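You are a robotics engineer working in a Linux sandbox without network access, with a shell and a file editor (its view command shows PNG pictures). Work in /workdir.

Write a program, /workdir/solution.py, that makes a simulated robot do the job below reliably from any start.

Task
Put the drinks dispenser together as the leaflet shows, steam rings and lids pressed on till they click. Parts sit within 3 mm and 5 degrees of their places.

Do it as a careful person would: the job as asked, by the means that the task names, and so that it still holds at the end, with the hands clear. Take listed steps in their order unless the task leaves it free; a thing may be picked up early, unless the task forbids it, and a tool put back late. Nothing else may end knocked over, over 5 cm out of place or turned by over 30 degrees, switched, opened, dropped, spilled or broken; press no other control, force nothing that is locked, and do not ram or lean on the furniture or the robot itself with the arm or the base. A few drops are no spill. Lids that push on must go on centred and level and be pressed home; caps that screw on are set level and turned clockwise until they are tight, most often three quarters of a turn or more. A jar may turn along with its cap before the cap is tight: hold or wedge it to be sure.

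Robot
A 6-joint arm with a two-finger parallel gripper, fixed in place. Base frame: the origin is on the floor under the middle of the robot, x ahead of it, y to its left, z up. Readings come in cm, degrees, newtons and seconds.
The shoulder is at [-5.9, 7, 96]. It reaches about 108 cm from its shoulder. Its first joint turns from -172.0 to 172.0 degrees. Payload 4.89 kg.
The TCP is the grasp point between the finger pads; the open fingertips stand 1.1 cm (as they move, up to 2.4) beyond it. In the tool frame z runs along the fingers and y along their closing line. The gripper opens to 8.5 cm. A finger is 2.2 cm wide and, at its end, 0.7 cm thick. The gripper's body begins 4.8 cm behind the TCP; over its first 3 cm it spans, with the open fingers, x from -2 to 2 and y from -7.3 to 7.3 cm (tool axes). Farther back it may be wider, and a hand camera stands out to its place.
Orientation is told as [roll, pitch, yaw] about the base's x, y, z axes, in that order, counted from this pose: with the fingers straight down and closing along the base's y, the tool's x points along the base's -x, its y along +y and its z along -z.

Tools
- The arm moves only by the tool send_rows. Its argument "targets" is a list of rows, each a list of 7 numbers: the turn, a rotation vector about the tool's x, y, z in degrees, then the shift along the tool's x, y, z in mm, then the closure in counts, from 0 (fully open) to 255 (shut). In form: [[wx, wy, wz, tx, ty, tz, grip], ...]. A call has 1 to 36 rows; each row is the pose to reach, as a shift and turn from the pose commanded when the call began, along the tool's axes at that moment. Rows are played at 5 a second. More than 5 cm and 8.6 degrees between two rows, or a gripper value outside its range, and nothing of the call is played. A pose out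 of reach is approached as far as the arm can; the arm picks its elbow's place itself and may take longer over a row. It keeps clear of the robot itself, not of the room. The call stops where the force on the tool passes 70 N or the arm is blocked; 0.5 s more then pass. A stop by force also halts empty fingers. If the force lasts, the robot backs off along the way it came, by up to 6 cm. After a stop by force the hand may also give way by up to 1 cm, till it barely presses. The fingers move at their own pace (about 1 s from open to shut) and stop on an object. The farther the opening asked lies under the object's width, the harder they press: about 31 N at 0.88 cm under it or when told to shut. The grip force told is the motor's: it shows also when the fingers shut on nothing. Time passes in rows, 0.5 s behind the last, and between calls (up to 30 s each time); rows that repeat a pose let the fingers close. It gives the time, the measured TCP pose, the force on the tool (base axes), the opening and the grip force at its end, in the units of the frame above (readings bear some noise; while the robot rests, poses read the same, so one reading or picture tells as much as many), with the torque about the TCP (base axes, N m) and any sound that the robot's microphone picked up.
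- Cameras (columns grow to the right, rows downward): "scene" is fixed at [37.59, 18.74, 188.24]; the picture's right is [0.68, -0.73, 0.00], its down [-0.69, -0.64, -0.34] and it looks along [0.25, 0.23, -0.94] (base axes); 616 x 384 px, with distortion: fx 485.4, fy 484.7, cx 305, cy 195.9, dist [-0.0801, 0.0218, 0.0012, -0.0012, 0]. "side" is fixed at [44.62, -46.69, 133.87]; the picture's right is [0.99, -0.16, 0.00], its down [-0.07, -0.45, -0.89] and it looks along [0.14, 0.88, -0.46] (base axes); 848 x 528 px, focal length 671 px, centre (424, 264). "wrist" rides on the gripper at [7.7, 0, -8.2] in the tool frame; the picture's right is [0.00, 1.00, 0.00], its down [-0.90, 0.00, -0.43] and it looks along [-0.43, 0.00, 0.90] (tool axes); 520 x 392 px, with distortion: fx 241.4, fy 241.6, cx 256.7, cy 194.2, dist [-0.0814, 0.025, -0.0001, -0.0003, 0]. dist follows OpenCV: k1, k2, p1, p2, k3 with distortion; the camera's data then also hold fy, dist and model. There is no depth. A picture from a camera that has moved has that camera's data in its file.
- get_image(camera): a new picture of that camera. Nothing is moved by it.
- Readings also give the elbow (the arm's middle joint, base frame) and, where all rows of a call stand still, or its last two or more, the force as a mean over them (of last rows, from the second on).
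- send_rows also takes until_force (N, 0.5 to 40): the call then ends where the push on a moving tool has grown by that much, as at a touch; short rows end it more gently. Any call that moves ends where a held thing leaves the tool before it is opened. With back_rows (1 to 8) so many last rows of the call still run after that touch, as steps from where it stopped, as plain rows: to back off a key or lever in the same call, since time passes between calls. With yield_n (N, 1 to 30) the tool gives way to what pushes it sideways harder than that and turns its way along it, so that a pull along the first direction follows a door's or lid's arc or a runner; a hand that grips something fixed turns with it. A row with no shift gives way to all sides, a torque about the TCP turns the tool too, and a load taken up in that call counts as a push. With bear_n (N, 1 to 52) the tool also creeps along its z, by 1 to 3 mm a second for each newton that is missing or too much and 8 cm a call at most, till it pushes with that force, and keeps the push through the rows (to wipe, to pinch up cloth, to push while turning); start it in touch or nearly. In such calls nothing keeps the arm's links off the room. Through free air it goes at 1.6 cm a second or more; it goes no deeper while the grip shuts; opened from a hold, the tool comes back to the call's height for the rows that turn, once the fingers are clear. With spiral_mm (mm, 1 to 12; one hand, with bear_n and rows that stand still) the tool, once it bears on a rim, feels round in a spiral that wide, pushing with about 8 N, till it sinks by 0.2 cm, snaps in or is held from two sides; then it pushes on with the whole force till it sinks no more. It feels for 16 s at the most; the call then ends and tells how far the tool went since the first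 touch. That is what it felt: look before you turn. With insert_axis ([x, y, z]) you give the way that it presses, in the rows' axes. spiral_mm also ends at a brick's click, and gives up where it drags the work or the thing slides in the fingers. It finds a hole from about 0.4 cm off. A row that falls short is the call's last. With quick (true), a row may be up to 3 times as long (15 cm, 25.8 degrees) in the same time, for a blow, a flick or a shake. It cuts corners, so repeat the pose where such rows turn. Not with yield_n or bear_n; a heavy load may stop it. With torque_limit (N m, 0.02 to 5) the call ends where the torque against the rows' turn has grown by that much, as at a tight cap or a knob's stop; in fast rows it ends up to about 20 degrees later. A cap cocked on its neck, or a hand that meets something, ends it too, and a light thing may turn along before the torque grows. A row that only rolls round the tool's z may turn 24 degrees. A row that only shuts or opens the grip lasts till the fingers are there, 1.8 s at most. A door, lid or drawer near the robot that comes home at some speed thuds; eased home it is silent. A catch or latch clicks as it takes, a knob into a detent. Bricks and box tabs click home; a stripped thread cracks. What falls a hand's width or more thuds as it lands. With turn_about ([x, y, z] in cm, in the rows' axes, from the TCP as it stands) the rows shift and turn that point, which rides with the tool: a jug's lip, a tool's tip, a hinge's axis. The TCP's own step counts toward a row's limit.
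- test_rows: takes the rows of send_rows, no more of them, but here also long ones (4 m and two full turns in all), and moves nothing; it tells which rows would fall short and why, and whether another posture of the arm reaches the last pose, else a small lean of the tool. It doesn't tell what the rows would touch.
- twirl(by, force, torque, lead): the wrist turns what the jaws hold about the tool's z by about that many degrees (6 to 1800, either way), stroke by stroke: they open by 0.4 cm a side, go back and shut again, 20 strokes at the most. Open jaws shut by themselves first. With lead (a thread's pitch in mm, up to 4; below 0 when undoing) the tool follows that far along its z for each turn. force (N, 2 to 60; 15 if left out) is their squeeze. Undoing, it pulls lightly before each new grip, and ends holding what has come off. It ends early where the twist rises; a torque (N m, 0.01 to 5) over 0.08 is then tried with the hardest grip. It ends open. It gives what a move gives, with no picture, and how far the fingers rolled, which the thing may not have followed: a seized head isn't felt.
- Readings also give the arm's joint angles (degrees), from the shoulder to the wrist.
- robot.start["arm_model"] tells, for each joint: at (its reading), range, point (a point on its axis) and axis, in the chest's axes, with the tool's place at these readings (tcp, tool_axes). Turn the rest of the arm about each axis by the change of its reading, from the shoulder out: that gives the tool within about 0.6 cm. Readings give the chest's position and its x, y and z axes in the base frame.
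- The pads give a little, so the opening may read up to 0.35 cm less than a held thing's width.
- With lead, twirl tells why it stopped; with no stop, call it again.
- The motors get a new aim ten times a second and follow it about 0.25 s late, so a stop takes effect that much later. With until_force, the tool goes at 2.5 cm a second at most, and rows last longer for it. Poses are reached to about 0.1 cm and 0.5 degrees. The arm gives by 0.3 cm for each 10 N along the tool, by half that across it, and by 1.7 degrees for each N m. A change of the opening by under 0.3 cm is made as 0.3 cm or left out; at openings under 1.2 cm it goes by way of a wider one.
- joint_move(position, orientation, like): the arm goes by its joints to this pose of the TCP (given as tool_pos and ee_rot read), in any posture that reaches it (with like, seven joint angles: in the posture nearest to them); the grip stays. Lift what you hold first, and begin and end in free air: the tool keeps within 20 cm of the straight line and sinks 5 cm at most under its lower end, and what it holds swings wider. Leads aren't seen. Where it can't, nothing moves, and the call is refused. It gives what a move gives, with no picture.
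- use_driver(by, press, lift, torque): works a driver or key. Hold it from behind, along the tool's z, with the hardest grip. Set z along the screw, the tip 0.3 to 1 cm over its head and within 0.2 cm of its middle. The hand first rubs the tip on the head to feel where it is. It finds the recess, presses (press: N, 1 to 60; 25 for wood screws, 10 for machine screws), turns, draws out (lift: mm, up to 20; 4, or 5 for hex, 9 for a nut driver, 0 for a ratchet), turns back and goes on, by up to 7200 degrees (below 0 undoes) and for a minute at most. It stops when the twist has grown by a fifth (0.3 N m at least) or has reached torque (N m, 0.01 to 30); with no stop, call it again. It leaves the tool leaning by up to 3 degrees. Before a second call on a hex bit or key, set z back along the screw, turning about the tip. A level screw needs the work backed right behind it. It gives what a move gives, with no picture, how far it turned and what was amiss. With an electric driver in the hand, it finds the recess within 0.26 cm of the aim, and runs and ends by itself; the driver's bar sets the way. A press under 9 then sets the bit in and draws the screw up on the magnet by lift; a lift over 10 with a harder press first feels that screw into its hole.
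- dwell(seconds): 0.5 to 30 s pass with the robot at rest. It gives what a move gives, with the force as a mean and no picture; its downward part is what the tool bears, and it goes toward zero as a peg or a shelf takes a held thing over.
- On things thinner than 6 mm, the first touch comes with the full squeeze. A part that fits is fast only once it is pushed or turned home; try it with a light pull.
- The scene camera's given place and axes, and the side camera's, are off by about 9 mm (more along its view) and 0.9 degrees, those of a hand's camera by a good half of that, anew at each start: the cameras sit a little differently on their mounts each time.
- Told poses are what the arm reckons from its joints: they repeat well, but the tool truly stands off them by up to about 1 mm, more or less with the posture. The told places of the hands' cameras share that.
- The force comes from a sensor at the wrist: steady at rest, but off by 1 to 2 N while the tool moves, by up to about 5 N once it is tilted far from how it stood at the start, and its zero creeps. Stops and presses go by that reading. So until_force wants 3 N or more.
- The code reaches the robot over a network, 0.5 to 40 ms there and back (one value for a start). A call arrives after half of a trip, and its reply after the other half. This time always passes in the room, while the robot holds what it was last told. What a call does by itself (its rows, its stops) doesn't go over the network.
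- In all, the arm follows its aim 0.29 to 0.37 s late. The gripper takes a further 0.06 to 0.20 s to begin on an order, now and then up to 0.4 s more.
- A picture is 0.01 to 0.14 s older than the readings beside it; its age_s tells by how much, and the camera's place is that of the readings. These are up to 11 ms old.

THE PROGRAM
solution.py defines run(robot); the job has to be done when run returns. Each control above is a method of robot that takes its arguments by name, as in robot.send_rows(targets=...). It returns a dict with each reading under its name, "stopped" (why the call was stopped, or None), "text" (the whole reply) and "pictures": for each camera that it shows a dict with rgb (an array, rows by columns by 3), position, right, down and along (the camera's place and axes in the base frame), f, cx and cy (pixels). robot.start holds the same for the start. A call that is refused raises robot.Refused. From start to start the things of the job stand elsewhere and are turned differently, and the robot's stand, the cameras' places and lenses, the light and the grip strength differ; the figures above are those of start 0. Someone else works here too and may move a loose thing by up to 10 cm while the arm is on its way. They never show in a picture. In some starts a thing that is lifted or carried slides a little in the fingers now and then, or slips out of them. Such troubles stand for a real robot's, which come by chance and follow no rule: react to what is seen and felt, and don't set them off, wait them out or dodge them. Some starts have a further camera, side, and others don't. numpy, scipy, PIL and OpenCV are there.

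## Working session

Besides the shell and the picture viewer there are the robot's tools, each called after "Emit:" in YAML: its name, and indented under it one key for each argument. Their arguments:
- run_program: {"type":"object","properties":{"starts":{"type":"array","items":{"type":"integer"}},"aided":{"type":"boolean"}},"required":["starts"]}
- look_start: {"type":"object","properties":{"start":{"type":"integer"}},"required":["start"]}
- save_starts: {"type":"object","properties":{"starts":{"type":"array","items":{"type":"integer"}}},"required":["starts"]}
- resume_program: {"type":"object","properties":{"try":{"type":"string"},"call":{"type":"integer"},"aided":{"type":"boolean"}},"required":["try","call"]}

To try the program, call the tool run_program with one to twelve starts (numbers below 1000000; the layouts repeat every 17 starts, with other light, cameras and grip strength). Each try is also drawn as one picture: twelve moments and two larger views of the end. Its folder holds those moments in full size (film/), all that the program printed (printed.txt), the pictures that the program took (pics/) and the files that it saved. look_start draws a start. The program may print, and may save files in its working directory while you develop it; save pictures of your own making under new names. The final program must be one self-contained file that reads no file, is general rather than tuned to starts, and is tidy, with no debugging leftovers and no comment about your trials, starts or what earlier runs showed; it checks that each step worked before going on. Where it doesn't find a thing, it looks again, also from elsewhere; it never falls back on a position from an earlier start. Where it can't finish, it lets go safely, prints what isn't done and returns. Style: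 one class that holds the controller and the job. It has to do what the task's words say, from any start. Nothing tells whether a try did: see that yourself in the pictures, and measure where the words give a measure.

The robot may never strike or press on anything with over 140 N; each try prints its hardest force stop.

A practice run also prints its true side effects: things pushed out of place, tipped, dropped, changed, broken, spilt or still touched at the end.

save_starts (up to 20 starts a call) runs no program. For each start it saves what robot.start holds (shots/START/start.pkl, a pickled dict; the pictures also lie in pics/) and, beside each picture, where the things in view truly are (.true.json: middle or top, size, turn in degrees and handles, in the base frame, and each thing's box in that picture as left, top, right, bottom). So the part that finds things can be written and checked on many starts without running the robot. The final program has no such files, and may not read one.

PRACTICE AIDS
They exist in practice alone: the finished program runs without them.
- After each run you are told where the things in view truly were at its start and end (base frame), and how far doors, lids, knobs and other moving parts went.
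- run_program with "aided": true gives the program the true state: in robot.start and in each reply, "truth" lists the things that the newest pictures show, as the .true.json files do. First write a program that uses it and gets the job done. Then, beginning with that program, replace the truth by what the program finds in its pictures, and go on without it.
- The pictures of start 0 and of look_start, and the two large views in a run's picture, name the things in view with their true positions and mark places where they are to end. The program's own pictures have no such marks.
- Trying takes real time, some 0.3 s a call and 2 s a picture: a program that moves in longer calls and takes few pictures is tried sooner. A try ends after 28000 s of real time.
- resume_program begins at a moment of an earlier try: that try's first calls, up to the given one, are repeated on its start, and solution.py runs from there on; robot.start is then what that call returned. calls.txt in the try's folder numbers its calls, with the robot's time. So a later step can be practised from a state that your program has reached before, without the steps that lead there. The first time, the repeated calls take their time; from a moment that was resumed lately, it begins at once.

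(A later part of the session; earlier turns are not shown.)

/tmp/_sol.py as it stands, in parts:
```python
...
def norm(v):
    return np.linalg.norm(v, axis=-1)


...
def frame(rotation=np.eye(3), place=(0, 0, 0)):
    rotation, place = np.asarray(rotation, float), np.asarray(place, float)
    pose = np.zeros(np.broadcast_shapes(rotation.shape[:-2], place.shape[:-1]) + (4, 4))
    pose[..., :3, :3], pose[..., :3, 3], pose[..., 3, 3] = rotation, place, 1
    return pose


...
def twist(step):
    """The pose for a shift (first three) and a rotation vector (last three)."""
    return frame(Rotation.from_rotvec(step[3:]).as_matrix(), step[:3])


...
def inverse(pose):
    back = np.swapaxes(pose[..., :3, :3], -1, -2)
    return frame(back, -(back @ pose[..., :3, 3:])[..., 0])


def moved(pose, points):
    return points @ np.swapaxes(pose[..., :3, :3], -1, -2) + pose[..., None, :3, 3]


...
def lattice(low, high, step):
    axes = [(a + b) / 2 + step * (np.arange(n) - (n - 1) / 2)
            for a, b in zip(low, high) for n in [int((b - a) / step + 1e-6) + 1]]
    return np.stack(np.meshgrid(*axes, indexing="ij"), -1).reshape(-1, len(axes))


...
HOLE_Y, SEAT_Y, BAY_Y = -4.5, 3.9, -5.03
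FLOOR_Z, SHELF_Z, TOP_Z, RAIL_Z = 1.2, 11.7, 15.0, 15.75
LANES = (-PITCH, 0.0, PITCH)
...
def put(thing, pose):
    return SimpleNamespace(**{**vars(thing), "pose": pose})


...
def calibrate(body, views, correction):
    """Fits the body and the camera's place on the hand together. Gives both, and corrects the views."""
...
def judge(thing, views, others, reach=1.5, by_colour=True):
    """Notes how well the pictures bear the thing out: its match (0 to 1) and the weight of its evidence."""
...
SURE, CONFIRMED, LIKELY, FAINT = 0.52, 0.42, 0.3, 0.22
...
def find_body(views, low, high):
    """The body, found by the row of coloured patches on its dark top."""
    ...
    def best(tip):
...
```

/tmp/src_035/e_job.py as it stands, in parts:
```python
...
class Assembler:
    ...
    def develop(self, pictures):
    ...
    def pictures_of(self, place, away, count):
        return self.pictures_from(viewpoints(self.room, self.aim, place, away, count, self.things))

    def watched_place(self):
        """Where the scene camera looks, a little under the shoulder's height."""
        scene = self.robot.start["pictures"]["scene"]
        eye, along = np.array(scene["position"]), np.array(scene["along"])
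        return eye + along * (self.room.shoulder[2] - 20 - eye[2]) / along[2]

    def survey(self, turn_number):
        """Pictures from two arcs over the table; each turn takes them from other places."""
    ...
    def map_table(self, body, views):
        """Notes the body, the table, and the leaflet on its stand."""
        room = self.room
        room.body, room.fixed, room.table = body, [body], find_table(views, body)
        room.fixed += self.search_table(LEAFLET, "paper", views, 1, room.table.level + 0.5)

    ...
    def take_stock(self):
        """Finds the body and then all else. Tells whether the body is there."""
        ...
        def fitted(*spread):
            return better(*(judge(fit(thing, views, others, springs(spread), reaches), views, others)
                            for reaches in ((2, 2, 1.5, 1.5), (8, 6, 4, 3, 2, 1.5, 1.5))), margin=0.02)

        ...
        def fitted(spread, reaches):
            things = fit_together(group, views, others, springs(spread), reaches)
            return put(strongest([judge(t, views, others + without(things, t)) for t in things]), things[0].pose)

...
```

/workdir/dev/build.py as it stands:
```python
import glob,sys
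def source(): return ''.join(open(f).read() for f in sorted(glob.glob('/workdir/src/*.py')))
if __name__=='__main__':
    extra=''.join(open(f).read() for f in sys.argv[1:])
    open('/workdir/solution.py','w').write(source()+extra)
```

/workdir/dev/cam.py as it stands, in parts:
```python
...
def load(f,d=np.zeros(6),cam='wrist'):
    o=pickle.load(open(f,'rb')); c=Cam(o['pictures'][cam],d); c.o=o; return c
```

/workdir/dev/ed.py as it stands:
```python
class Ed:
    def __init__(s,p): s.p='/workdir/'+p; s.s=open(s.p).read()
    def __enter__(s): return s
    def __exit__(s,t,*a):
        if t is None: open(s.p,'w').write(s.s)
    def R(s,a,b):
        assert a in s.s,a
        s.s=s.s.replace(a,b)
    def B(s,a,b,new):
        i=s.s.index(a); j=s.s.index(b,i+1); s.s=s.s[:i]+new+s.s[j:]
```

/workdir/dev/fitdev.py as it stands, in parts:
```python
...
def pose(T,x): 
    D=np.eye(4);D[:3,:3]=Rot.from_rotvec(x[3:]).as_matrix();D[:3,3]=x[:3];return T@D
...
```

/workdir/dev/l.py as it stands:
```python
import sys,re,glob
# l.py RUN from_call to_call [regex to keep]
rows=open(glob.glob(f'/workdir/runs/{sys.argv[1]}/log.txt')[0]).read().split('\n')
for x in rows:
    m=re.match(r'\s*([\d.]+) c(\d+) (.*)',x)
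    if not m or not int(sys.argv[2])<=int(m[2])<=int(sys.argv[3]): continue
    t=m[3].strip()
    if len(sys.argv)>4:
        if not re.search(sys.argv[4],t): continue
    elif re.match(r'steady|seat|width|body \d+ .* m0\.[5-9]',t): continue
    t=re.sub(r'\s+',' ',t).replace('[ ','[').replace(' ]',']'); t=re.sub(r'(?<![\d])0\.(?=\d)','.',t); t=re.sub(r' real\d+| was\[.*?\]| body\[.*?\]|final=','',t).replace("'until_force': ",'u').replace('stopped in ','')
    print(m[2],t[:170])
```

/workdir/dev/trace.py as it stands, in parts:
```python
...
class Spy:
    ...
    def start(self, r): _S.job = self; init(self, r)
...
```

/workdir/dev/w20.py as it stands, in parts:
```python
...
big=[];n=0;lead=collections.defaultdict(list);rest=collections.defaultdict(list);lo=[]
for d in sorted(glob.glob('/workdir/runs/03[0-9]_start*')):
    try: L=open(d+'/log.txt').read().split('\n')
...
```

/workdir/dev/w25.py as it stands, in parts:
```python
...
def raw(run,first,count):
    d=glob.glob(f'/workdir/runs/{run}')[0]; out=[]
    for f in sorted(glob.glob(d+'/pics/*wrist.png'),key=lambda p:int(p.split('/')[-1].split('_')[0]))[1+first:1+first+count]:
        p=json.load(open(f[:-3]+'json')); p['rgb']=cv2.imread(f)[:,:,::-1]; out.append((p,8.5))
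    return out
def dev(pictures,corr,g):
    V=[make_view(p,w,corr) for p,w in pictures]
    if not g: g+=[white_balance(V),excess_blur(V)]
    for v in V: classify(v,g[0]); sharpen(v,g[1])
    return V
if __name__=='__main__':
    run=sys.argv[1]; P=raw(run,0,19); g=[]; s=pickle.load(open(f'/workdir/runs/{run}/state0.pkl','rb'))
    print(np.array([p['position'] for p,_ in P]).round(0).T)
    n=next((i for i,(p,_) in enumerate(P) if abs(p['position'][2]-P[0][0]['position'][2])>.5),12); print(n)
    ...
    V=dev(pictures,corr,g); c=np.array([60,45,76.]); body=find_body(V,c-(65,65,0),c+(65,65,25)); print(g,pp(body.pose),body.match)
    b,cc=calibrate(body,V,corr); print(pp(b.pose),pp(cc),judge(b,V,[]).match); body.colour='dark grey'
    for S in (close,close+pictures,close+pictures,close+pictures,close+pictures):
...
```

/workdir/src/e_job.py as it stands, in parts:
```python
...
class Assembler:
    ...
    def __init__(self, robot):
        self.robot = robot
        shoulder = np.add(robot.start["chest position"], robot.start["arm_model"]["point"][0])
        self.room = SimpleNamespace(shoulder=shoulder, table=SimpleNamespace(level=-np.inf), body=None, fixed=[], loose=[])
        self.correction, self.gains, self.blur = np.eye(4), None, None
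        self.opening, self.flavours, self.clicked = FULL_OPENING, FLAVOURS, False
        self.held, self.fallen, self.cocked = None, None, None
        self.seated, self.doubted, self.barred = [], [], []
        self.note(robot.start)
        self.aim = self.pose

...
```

View /tmp/a.png

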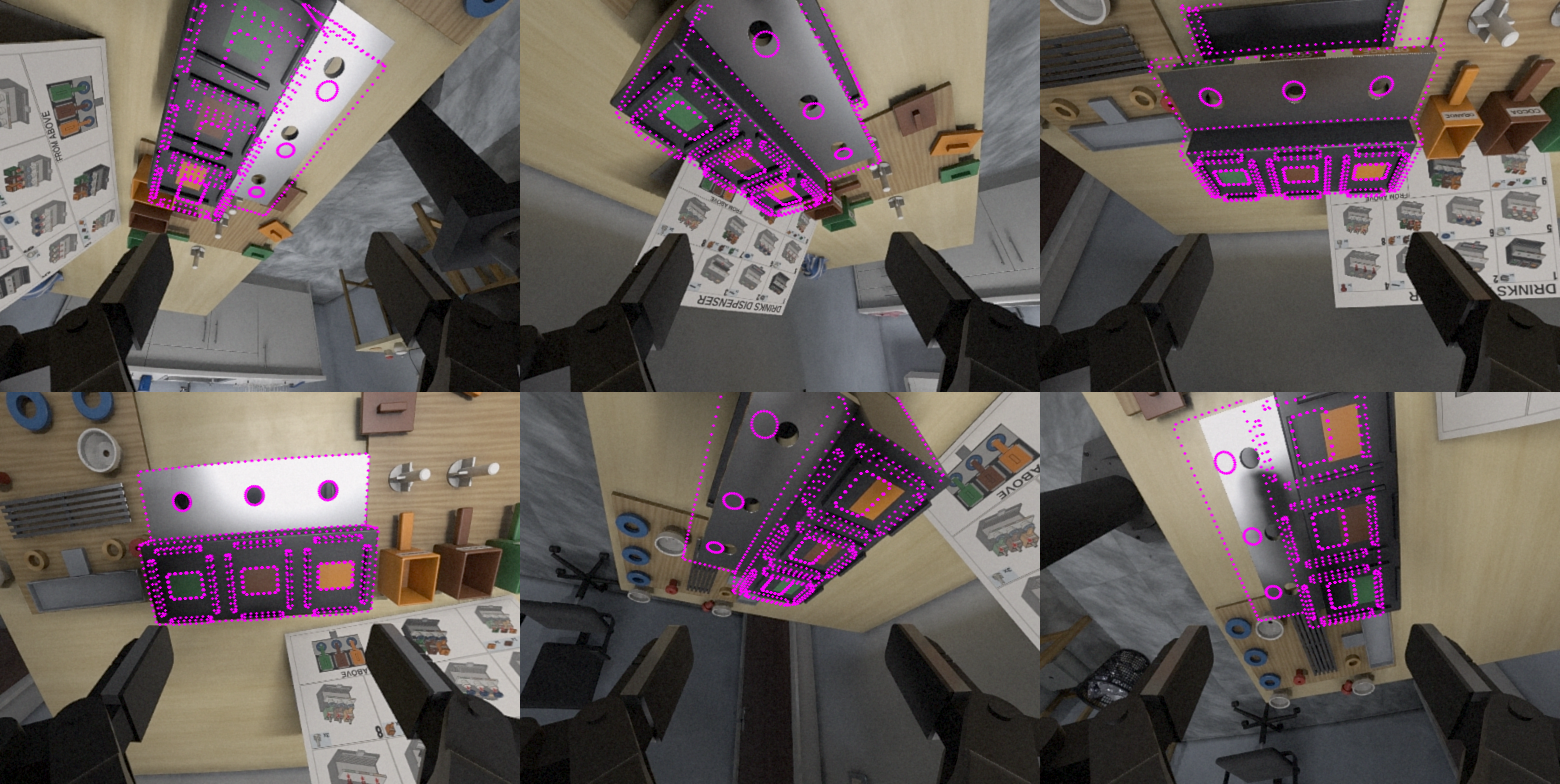

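```bash
cd /workdir/dev; cat > w26.py <<'EOF'
from w25 import *
import os
runs=[r.split('/')[-1] for r in sorted(glob.glob('/workdir/runs/03[345]_start*'))][int(sys.argv[1])::2]
rng=np.random.default_rng(int(sys.argv[1])); out=[]
def shifted(P,E):
    R=[]
    for p,w in P:
        T=frame(np.transpose([p[k] for k in ('right','down','along')]),p['position'])@E
        R.append(({**p,'right':T[:3,0],'down':T[:3,1],'along':T[:3,2],'position':T[:3,3]},w))
    return R
for run in runs:
    if run=='035_start216': good=twist(np.r_[-.3,1,.6,0,0,0])
    else: good=pickle.load(open(f'/workdir/runs/{run}/state0.pkl','rb'))['correction']
    P0=raw(run,0,19)
    if abs(P0[11][0]['position'][2]-P0[0][0]['position'][2])>.5: continue
    for k in range(2):
        e=np.r_[rng.normal(size=3)*(.7,.7,1.1),np.radians(rng.normal(size=3)*.7)]
        P=shifted(P0,good@inverse(twist(e))); pictures,close=P[:12],P[12:]; g=[]; t0=time.time()
        V=dev(pictures,np.eye(4),g); c=np.array([60,45,76.]) if P[5][0]['position'][1]>30 else np.array([60,-30,76.]); body=find_body(V,c-(65,65,0),c+(65,65,25))
        b1,c1=calibrate(body,V,np.eye(4)); m1=judge(b1,V,[]).match; res=[]
        for b,corr,sets in ((body,np.eye(4),(close,close+pictures,close+pictures)),(b1,c1,(close,close+pictures,close+pictures)),(b1,c1,(close+pictures,)*3)):
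            b=put(b,b.pose); b.colour='dark grey'
            for S in sets: V=dev(S,corr,g); b,corr=calibrate(b,V,corr)
            res.append((round(norm(corr[:3,3]-e[:3]),2),round(judge(b,V[:7],[]).match,2)))
        print(run[4:],e[:3],f'm1 {m1:.2f}',*[f'{a:.2f}/{b:.2f}' for a,b in res],f'{time.time()-t0:.0f}s',flush=True)
EOF
export OMP_NUM_THREADS=1 OPENBLAS_NUM_THREADS=1; (python w26.py 0 > /tmp/c0.txt & python w26.py 1 > /tmp/c1.txt; wait); cat /tmp/c0.txt /tmp/c1.txt
```

```text
start200 [ 0.09 -0.09  0.7 ] m1 0.70 0.00/0.74 0.00/0.74 0.00/0.74 10s
start200 [ 0.91  0.66 -0.77] m1 0.70 0.00/0.74 0.00/0.74 0.00/0.74 10s
start202 [-1.63 -0.15 -1.37] m1 0.73 0.00/0.67 0.00/0.67 0.00/0.67 9s
start202 [ 0.29  0.73 -0.14] m1 0.73 0.00/0.67 0.00/0.67 0.00/0.67 9s
start204 [ 0.63  0.07 -0.82] m1 0.70 0.00/0.72 0.00/0.72 0.00/0.72 10s
start204 [-0.71 -0.15 -0.18] m1 0.70 0.00/0.72 0.00/0.72 0.00/0.72 10s
start94 [-0.46 -0.09  0.86] m1 0.73 0.00/0.71 0.00/0.71 0.00/0.71 9s
start94 [0.94 0.55 0.29] m1 0.73 0.21/0.50 0.00/0.71 0.00/0.71 9s
start96 [1.26 0.92 0.39] m1 0.72 2.44/0.26 0.00/0.72 0.01/0.72 10s
start96 [-0.9   0.28  0.47] m1 0.72 1.31/0.30 0.00/0.72 0.00/0.72 10s
start98 [-0.31 -0.82  1.91] m1 0.70 0.00/0.71 0.00/0.71 0.00/0.71 11s
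start98 [1.11 0.92 0.7 ] m1 0.69 1.82/0.25 0.01/0.71 0.01/0.71 10s
start205 [ 0.7  -0.43  2.  ] m1 0.68 0.85/0.28 0.00/0.69 0.00/0.69 11s
start205 [0.03 1.4  0.21] m1 0.68 0.92/0.25 0.00/0.69 0.00/0.69 10s
start207 [-0.89  0.44  0.64] m1 0.68 0.00/0.70 0.00/0.71 0.00/0.71 10s
start207 [-0.2   1.1  -0.48] m1 0.68 0.00/0.70 0.00/0.71 0.00/0.71 9s
start209 [ 0.11 -0.41 -1.48] m1 0.66 0.00/0.68 0.00/0.68 0.00/0.68 9s
start209 [-0.12 -0.75  0.96] m1 0.66 0.00/0.68 0.00/0.68 0.00/0.68 9s
start211 [-1.58  0.27 -0.64] m1 0.66 0.02/0.68 0.00/0.69 0.01/0.69 10s
start211 [ 0.49 -0.53  1.56] m1 0.66 0.00/0.69 0.00/0.69 0.00/0.69 10s
start213 [0.55 0.59 0.08] m1 0.69 0.01/0.68 0.00/0.68 0.00/0.68 10s
start213 [-1.    0.18 -0.63] m1 0.69 0.02/0.67 0.00/0.68 0.00/0.68 9s
start215 [ 0.25  0.93 -0.02] m1 0.69 0.00/0.68 0.00/0.68 0.00/0.68 9s
start215 [-1.66  0.86  0.37] m1 0.69 1.16/0.27 0.00/0.68 0.00/0.68 9s
start211 [ 0.22 -0.25 -2.09] m1 0.66 1.94/0.00 0.00/0.69 0.01/0.69 9s
start211 [-0.2   0.06 -0.93] m1 0.66 0.00/0.69 0.00/0.69 0.00/0.69 10s
start217 [ 0.21 -0.07 -1.3 ] m1 0.71 0.00/0.73 0.00/0.73 0.00/0.73 10s
start217 [-0.37 -0.17  2.  ] m1 0.71 0.01/0.73 0.00/0.73 0.00/0.73 10s
start219 [1.15 0.64 1.17] m1 0.69 0.00/0.65 0.00/0.65 0.00/0.65 9s
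start219 [ 0.43 -0.11 -1.62] m1 0.69 0.00/0.65 0.00/0.65 0.01/0.65 10s
start221 [-0.14 -0.73  0.67] m1 0.71 0.00/0.72 0.00/0.72 0.00/0.72 10s
start221 [-0.33  0.97  0.39] m1 0.71 2.74/0.25 0.00/0.72 0.00/0.72 11s
start223 [ 0.76 -0.04 -0.31] m1 0.65 0.00/0.67 0.01/0.67 0.01/0.67 11s
start223 [-0.33  0.41 -0.73] m1 0.65 0.00/0.67 0.01/0.67 0.01/0.68 10s
start225 [ 0.56 -0.33  0.18] m1 0.74 0.00/0.73 0.00/0.73 0.01/0.73 10s
start225 [ 0.1   1.62 -0.87] m1 0.74 0.00/0.73 0.00/0.73 0.00/0.73 10s
start201 [0.24 0.58 0.36] m1 0.72 0.01/0.71 0.00/0.71 0.00/0.71 10s
start201 [-0.38  0.41  0.4 ] m1 0.72 0.00/0.71 0.00/0.71 0.00/0.71 9s
start203 [-0.52 -0.11 -0.53] m1 0.72 0.00/0.73 0.00/0.73 0.00/0.73 9s
start203 [-0.55 -0.18  0.01] m1 0.72 0.00/0.73 0.00/0.73 0.00/0.73 10s
start92 [-1.9  -1.32 -0.19] m1 0.72 2.79/0.29 0.00/0.75 0.00/0.75 10s
start92 [ 1.48 -0.78 -0.42] m1 0.72 2.52/0.25 0.00/0.75 0.00/0.75 10s
start95 [-0.36 -1.15  0.18] m1 0.64 0.01/0.67 0.00/0.67 0.00/0.67 10s
start95 [-0.05 -0.66 -0.11] m1 0.64 0.00/0.67 0.00/0.67 0.00/0.67 10s
start97 [0.42 0.62 0.35] m1 0.70 0.00/0.63 0.00/0.63 0.01/0.63 9s
start97 [ 0.62 -0.75  1.01] m1 0.70 0.00/0.63 0.01/0.63 0.01/0.63 10s
start99 [ 0.04  0.19 -1.08] m1 0.74 0.00/0.75 0.00/0.75 0.00/0.75 11s
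start99 [ 0.16  0.53 -1.81] m1 0.74 0.00/0.75 0.00/0.75 0.00/0.75 10s
start206 [-0.57  0.53  0.28] m1 0.73 0.00/0.75 0.00/0.75 0.00/0.75 10s
start206 [-0.08 -0.31  0.85] m1 0.73 0.00/0.75 0.00/0.75 0.00/0.75 10s
start208 [ 0.62  0.48 -0.7 ] m1 0.71 0.00/0.72 0.00/0.72 0.00/0.72 10s
start208 [ 0.61  0.18 -0.1 ] m1 0.72 0.00/0.72 0.00/0.72 0.00/0.72 10s
start210 [-0.1   0.02 -1.57] m1 0.71 2.96/0.36 0.00/0.68 0.00/0.68 10s
start210 [-0.09  0.47  1.34] m1 0.71 0.00/0.68 0.00/0.68 0.01/0.68 10s
start212 [ 1.23 -0.08 -0.76] m1 0.73 0.00/0.74 0.00/0.74 0.00/0.74 10s
start212 [ 0.02  0.01 -0.79] m1 0.73 0.00/0.74 0.00/0.74 0.00/0.74 10s
start214 [ 1.07 -1.07 -2.71] m1 0.73 3.25/0.17 0.00/0.74 0.00/0.74 10s
start214 [-0.88  0.41 -0.92] m1 0.73 0.00/0.74 0.00/0.74 0.00/0.74 9s
start97 [-0.28  0.19 -0.19] m1 0.70 0.00/0.62 0.01/0.62 0.01/0.62 9s
start97 [ 0.   -0.79 -1.2 ] m1 0.70 0.92/0.31 0.00/0.62 0.00/0.62 9s
start216 [ 0.36 -0.29 -0.25] m1 0.64 0.87/0.67 0.87/0.67 0.87/0.67 9s
start216 [ 0.58 -0.41 -1.16] m1 0.64 0.87/0.67 0.87/0.67 0.87/0.67 9s
start218 [-0.82  0.11 -2.35] m1 0.71 0.00/0.68 0.13/0.55 0.14/0.57 8s
start218 [-0.44  0.16  0.77] m1 0.71 0.00/0.68 0.00/0.68 0.00/0.68 10s
start220 [-0.41 -0.09 -0.08] m1 0.75 0.00/0.74 0.00/0.74 0.00/0.74 10s
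start220 [-1.17  0.58 -0.63] m1 0.75 0.00/0.74 0.00/0.74 0.00/0.74 10s
start222 [ 0.35  0.11 -1.03] m1 0.71 2.62/0.21 0.01/0.67 0.01/0.67 10s
start222 [-0.55  0.06 -1.71] m1 0.71 0.01/0.66 0.00/0.67 0.00/0.67 10s
start224 [ 0.67 -1.9   0.05] m1 0.67 0.00/0.68 0.00/0.68 0.00/0.68 10s
start224 [ 0.38 -0.75  2.01] m1 0.67 0.00/0.68 0.00/0.68 0.00/0.68 9s
start226 [-0.47 -0.02 -1.39] m1 0.63 1.75/0.21 0.01/0.65 0.01/0.65 10s
start226 [ 0.35 -0.45 -0.26] m1 0.63 0.00/0.65 0.00/0.65 0.00/0.65 10s
```

```bash
cd /workdir/dev; cat > /tmp/e4.py <<'EOF'
from ed import Ed
with Ed('src/e_job.py') as e:
    e.B('''    def find_dispenser(self):''', '''    def take_stock(self):''', '''    def set_camera(self, starts, *sets):
        """Fits the body and the camera's place on the hand to sets of pictures in turn, from each start. Keeps the best."""
        fits = []
        for body, self.correction in starts:
            for views in map(self.develop, sets):
                body, self.correction = calibrate(body, views, self.correction)
            fits.append((judge(body, views, []), self.correction))
        body, self.correction = max(fits, key=lambda fitted: fitted[0].match)
        return body

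    def find_dispenser(self):
        """Finds the body from above, and sets the hand's camera right on it from close by. Gives all views, or none."""
        centre = self.watched_place()
        for turn_number in range(3):
            far, self.correction = self.survey(turn_number), np.eye(4)
            rough = find_body(self.develop(far), centre - (65, 65, 0), centre + (65, 65, 25))
            if rough and (body := self.set_camera([(rough, np.eye(4))], far)).match > SURE:
                body.colour = rough.colour = "dark grey"
                self.map_table(body, self.develop(far))
                close = self.pictures_of(body.pose[:3, 3] + 13 * Z, 26, 7)
                if len(close) > 2:
                    body = self.set_camera([(body, self.correction), (rough, np.eye(4))], close, close + far, close + far)
                    if judge(body, self.develop(close), []).match > SURE:
                        self.map_table(body, views := self.develop(close + far))
                        return views
        return []

''')
    e.R('''        body = room.body
        self.map_table(body, views)
        room.table.boards''', '''        room.table.boards''')
    e.R('''        patches = moved(body.pose, np.array([lattice((-1, -1, 0), (1, 1, 0), 1) + (x, SEAT_Y, TOP_Z) for x in LANES]))''',
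        '''        patches = moved(room.body.pose, np.array([lattice((-1, -1, 0), (1, 1, 0), 1) + (x, SEAT_Y, TOP_Z) for x in LANES]))''')
EOF
PYTHONPATH=. python /tmp/e4.py; sed -n '/def set_camera/,/def refit/p' ../src/e_job.py; for s in 217 222 223; do python l.py 035_start$s 0 2000 '!!' ; done
```

```text
    def set_camera(self, starts, *sets):
        """Fits the body and the camera's place on the hand to sets of pictures in turn, from each start. Keeps the best."""
        fits = []
        for body, self.correction in starts:
            for views in map(self.develop, sets):
                body, self.correction = calibrate(body, views, self.correction)
            fits.append((judge(body, views, []), self.correction))
        body, self.correction = max(fits, key=lambda fitted: fitted[0].match)
        return body

    def find_dispenser(self):
        """Finds the body from above, and sets the hand's camera right on it from close by. Gives all views, or none."""
        centre = self.watched_place()
        for turn_number in range(3):
            far, self.correction = self.survey(turn_number), np.eye(4)
            rough = find_body(self.develop(far), centre - (65, 65, 0), centre + (65, 65, 25))
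            if rough and (body := self.set_camera([(rough, np.eye(4))], far)).match > SURE:
                body.colour = rough.colour = "dark grey"
                self.map_table(body, self.develop(far))
                close = self.pictures_of(body.pose[:3, 3] + 13 * Z, 26, 7)
                if len(close) > 2:
                    body = self.set_camera([(body, self.correction), (rough, np.eye(4))], close, close + far, close + far)
                    if judge(body, self.develop(close), []).match > SURE:
                        self.map_table(body, views := self.develop(close + far))
                        return views
        return []

    def take_stock(self):
        """Finds the body and then all else. Tells whether the body is there."""
        room, views = self.room, self.find_dispenser()
        if not views:
            return False
        room.table.boards = find_boards(views, self.covers(), room.table)
        for turn_number in (1, 2, 3):
            for shape, colour, count in WANTED:
                count -= len(such(room.loose, shape, colour))
                room.loose += self.search_table(shape, colour, views, count) if count else []
            sure = [part for part in room.loose if part.match > CONFIRMED]
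            if turn_number == 3 or len(sure) == sum(count for _, _, count in WANTED):
                break
            room.loose = sure
            views += self.develop(self.survey(turn_number))
        room.fixed += room.table.boards + find_holders(views, room.table.boards, self.covers())
        patches = moved(room.body.pose, np.array([lattice((-1, -1, 0), (1, 1, 0), 1) + (x, SEAT_Y, TOP_Z) for x in LANES]))
        shares = {colour: votes(views, patches, colour, []).mean(1) for colour in FLAVOURS}
        self.flavours = max(permutations(FLAVOURS), key=lambda order: sum(shares[c][i] for i, c in enumerate(order)))
        return True

    def refit(self, thing, views):
70 !! no hold on the part
355 !! the part slipped out
506 !! the part didn't go in
118 !! the part didn't go in
102 !! the part isn't where it was
320 !! the part didn't go in
551 !! the part slipped out
599 !! the part slipped out
```

```bash
cd /workdir/dev; cat > /tmp/e5.py <<'EOF'
from ed import Ed
with Ed('src/e_job.py') as e:
    e.R('''        for body, self.correction in starts:
''', '''        for body, correction in starts:
            self.correction = correction
''')
EOF
PYTHONPATH=. python /tmp/e5.py; python l.py 035_start217 482 506; echo; python l.py 035_start222 92 118; echo; python l.py 035_start223 290 320; sed -i "s/03\[0-9\]_start/035_start/" w20.py; python w20.py | tail -12
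```

```text
482 > {u5} row 8: touch [-2.1 .6 1.1]
482 feel short .81 [-.02 .02 -.81]
483 > {'bear_n': 8} mean force: [-2.2, .75, 6.95] | the tool went since the first touch: [-.21, .01, -.03] [1.1 -.3 7.9]
484 > {'bear_n': 1} mean force: [1.17, .4, 2.9] [1.3 .8 2.]
485 > {u5} row 5: touch [.8 1.5 1.1]
485 feel short .80 [-.02 .04 -.8]
485 lead_in False tool-way [-.1 -.17 .3]
489 hold lid m.69 w1.01 [.01 -.01 -0.] [0. .01 -.01] #64
492 > {u5} row 8: touch [-1.9 .3 1.4]
492 feel short .82 [.01 .02 -.82]
493 > {'bear_n': 8} mean force: [-1.63, .16, 6.86] | the tool went since the first touch: [-.18, .04, -.01] [.9 -1.3 6.7]
494 > {'bear_n': 1} mean force: [2.02, .48, 2.76] [2.2 1.2 1.5]
495 > {u5} row 4: touch [.5 1.3 1.3]
495 feel short .84 [-.02 .03 -.84]
495 lead_in False tool-way [-.12 -.16 .34]
497 feel short .18 [.15 -.06 .07]
499 hold lid m.68 w1.01 [.01 0. -0.] [0. .01 0.] #65
501 > {u5} row 8: touch [-2.2 .2 1.1]
501 feel short .82 [.04 .03 -.82]
502 > {'bear_n': 8} mean force: [-1.38, .31, 7.0] | the tool went since the first touch: [-.13, .15, .0] [-1.1 -5.8 8.2]
503 > {'bear_n': 1} mean force: [-.99, -3.28, 3.48] [-1. -2.7 2.7]
504 > {u5} row 4: touch [-1.2 -1.3 1.9]
504 feel short .87 [.02 -.01 -.87]
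504 lead_in False tool-way [-.29 -.01 .37]
506 feel short .19 [.03 -.09 .17]
506 !! the part didn't go in

99 body 1 [-.01 -.05 0. .01] m.20 e-.6
99 hold grid m.64 w5.61 [-.01 -.05 .01] [.33 -.04 -.64] true[-.18 -.02 -.38] #7
102 > {u5} row 6: touch [3.2 -1.5 2.1]
102 feel short .65 [-0. .05 -.65]
102 lead_in False tool-way [.04 -.04 .55]
106 body 1 [.02 -.04 0. .02] m.18 e-.9
106 hold grid m.65 w5.61 [-.09 0. .01] [.07 -.17 -.12] true[-.25 .08 -.42] #8
109 > {u5} row 5: touch [2.5 -1.7 2.2]
109 feel short .62 [-.04 -.01 -.62]
109 lead_in False tool-way [.02 .04 .52]
113 body 1 [-0. -.08 0. .02] m.21 e-.5
113 hold grid m.66 w5.61 [-.06 -.01 .01] [.01 -.18 -.03] true[-.16 .09 -.49] #9
116 > {u5} row 6: touch [2.7 -1.2 2.6]
116 feel short .58 [.03 -.04 -.58]
116 lead_in False tool-way [-.05 .01 .48]
118 !! the part didn't go in

290 lead_in True tool-way [-.03 -0. .01]
293 refit funnel v1 m.64 e5.6 g.64 tilt0 [.02 -.13 -0.] true[.02 .02 .05] #44
293 home? True [-.08 -.07 .01 0. -.18 -29.95]
293 == step 7 funnel
293 grasp funnel white True cost2.1 w5.2 lean15 phi15 st76
297 refit funnel v1 m.58 e4.8 g.58 flat [.05 -.03 0.] true[-.08 .07 .04] #45
304 hold funnel m.39 w5.12 [.03 0. -0.] [.01 -0. -0.] true[-.1 .03 -.05] #46
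306 feel short .20 [-.02 .03 -.2]
306 lead_in True tool-way [-.01 -.03 .1]
309 refit funnel v1 m.58 e4.7 g.58 tilt0 [.01 -.02 0.] true[-.06 0. .05] #47
309 home? True [-.02 0. 0. -.07 .06 -44.98]
309 == step 8 steam ring
309 grasp ring blue True cost2.4 w5.2 lean0 phi0 st54
313 refit ring v1 m.65 e4.4 g.65 flat [-.02 -.06 0.] true[.02 .05 .05] #48
320 hold ring m.44 w5.07 [-.03 -.01 -.39] [.02 -.47 -0.] true[-.12 -.04 .18] #49
320 !! the part didn't go in
035_start223 c134 pan 0.47 0.91 -10.08 0.14 1.0 #20
035_start223 c320 ring 0.44 0.39 -0.47 0.22 0.59 #49
Counter({'lid': 2})
pan 12 [-0.05 -0.05 -0.04  0.    0.03  0.07  0.07] 1.0
grid 11 [-0.05 -0.05 -0.02 -0.01  0.03  0.07  0.08] 0.36
nozzle 33 [-0.22 -0.19 -0.12 -0.1  -0.06 -0.04 -0.03] 0.03
funnel 33 [-0.06 -0.05 -0.01  0.01  0.04  0.08  0.1 ] 0.06
ring 32 [0.06 0.07 0.1  0.14 0.17 0.24 0.27] 1.0
canister 33 [-0.06 -0.05 -0.01  0.03  0.05  0.12  0.13] 0.09
stirrer 33 [-0.32 -0.24 -0.13 -0.12 -0.1  -0.05 -0.04] 0.0
lid 32 [0.08 0.09 0.13 0.17 0.2  0.24 0.25] 1.0
0
```

```bash
cd /workdir; python dev/build.py dev/trace.py && python -m py_compile solution.py && awk 'length>130' src/*.py | head; cp -r src /tmp/src_036
```

```text
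(no output)
```

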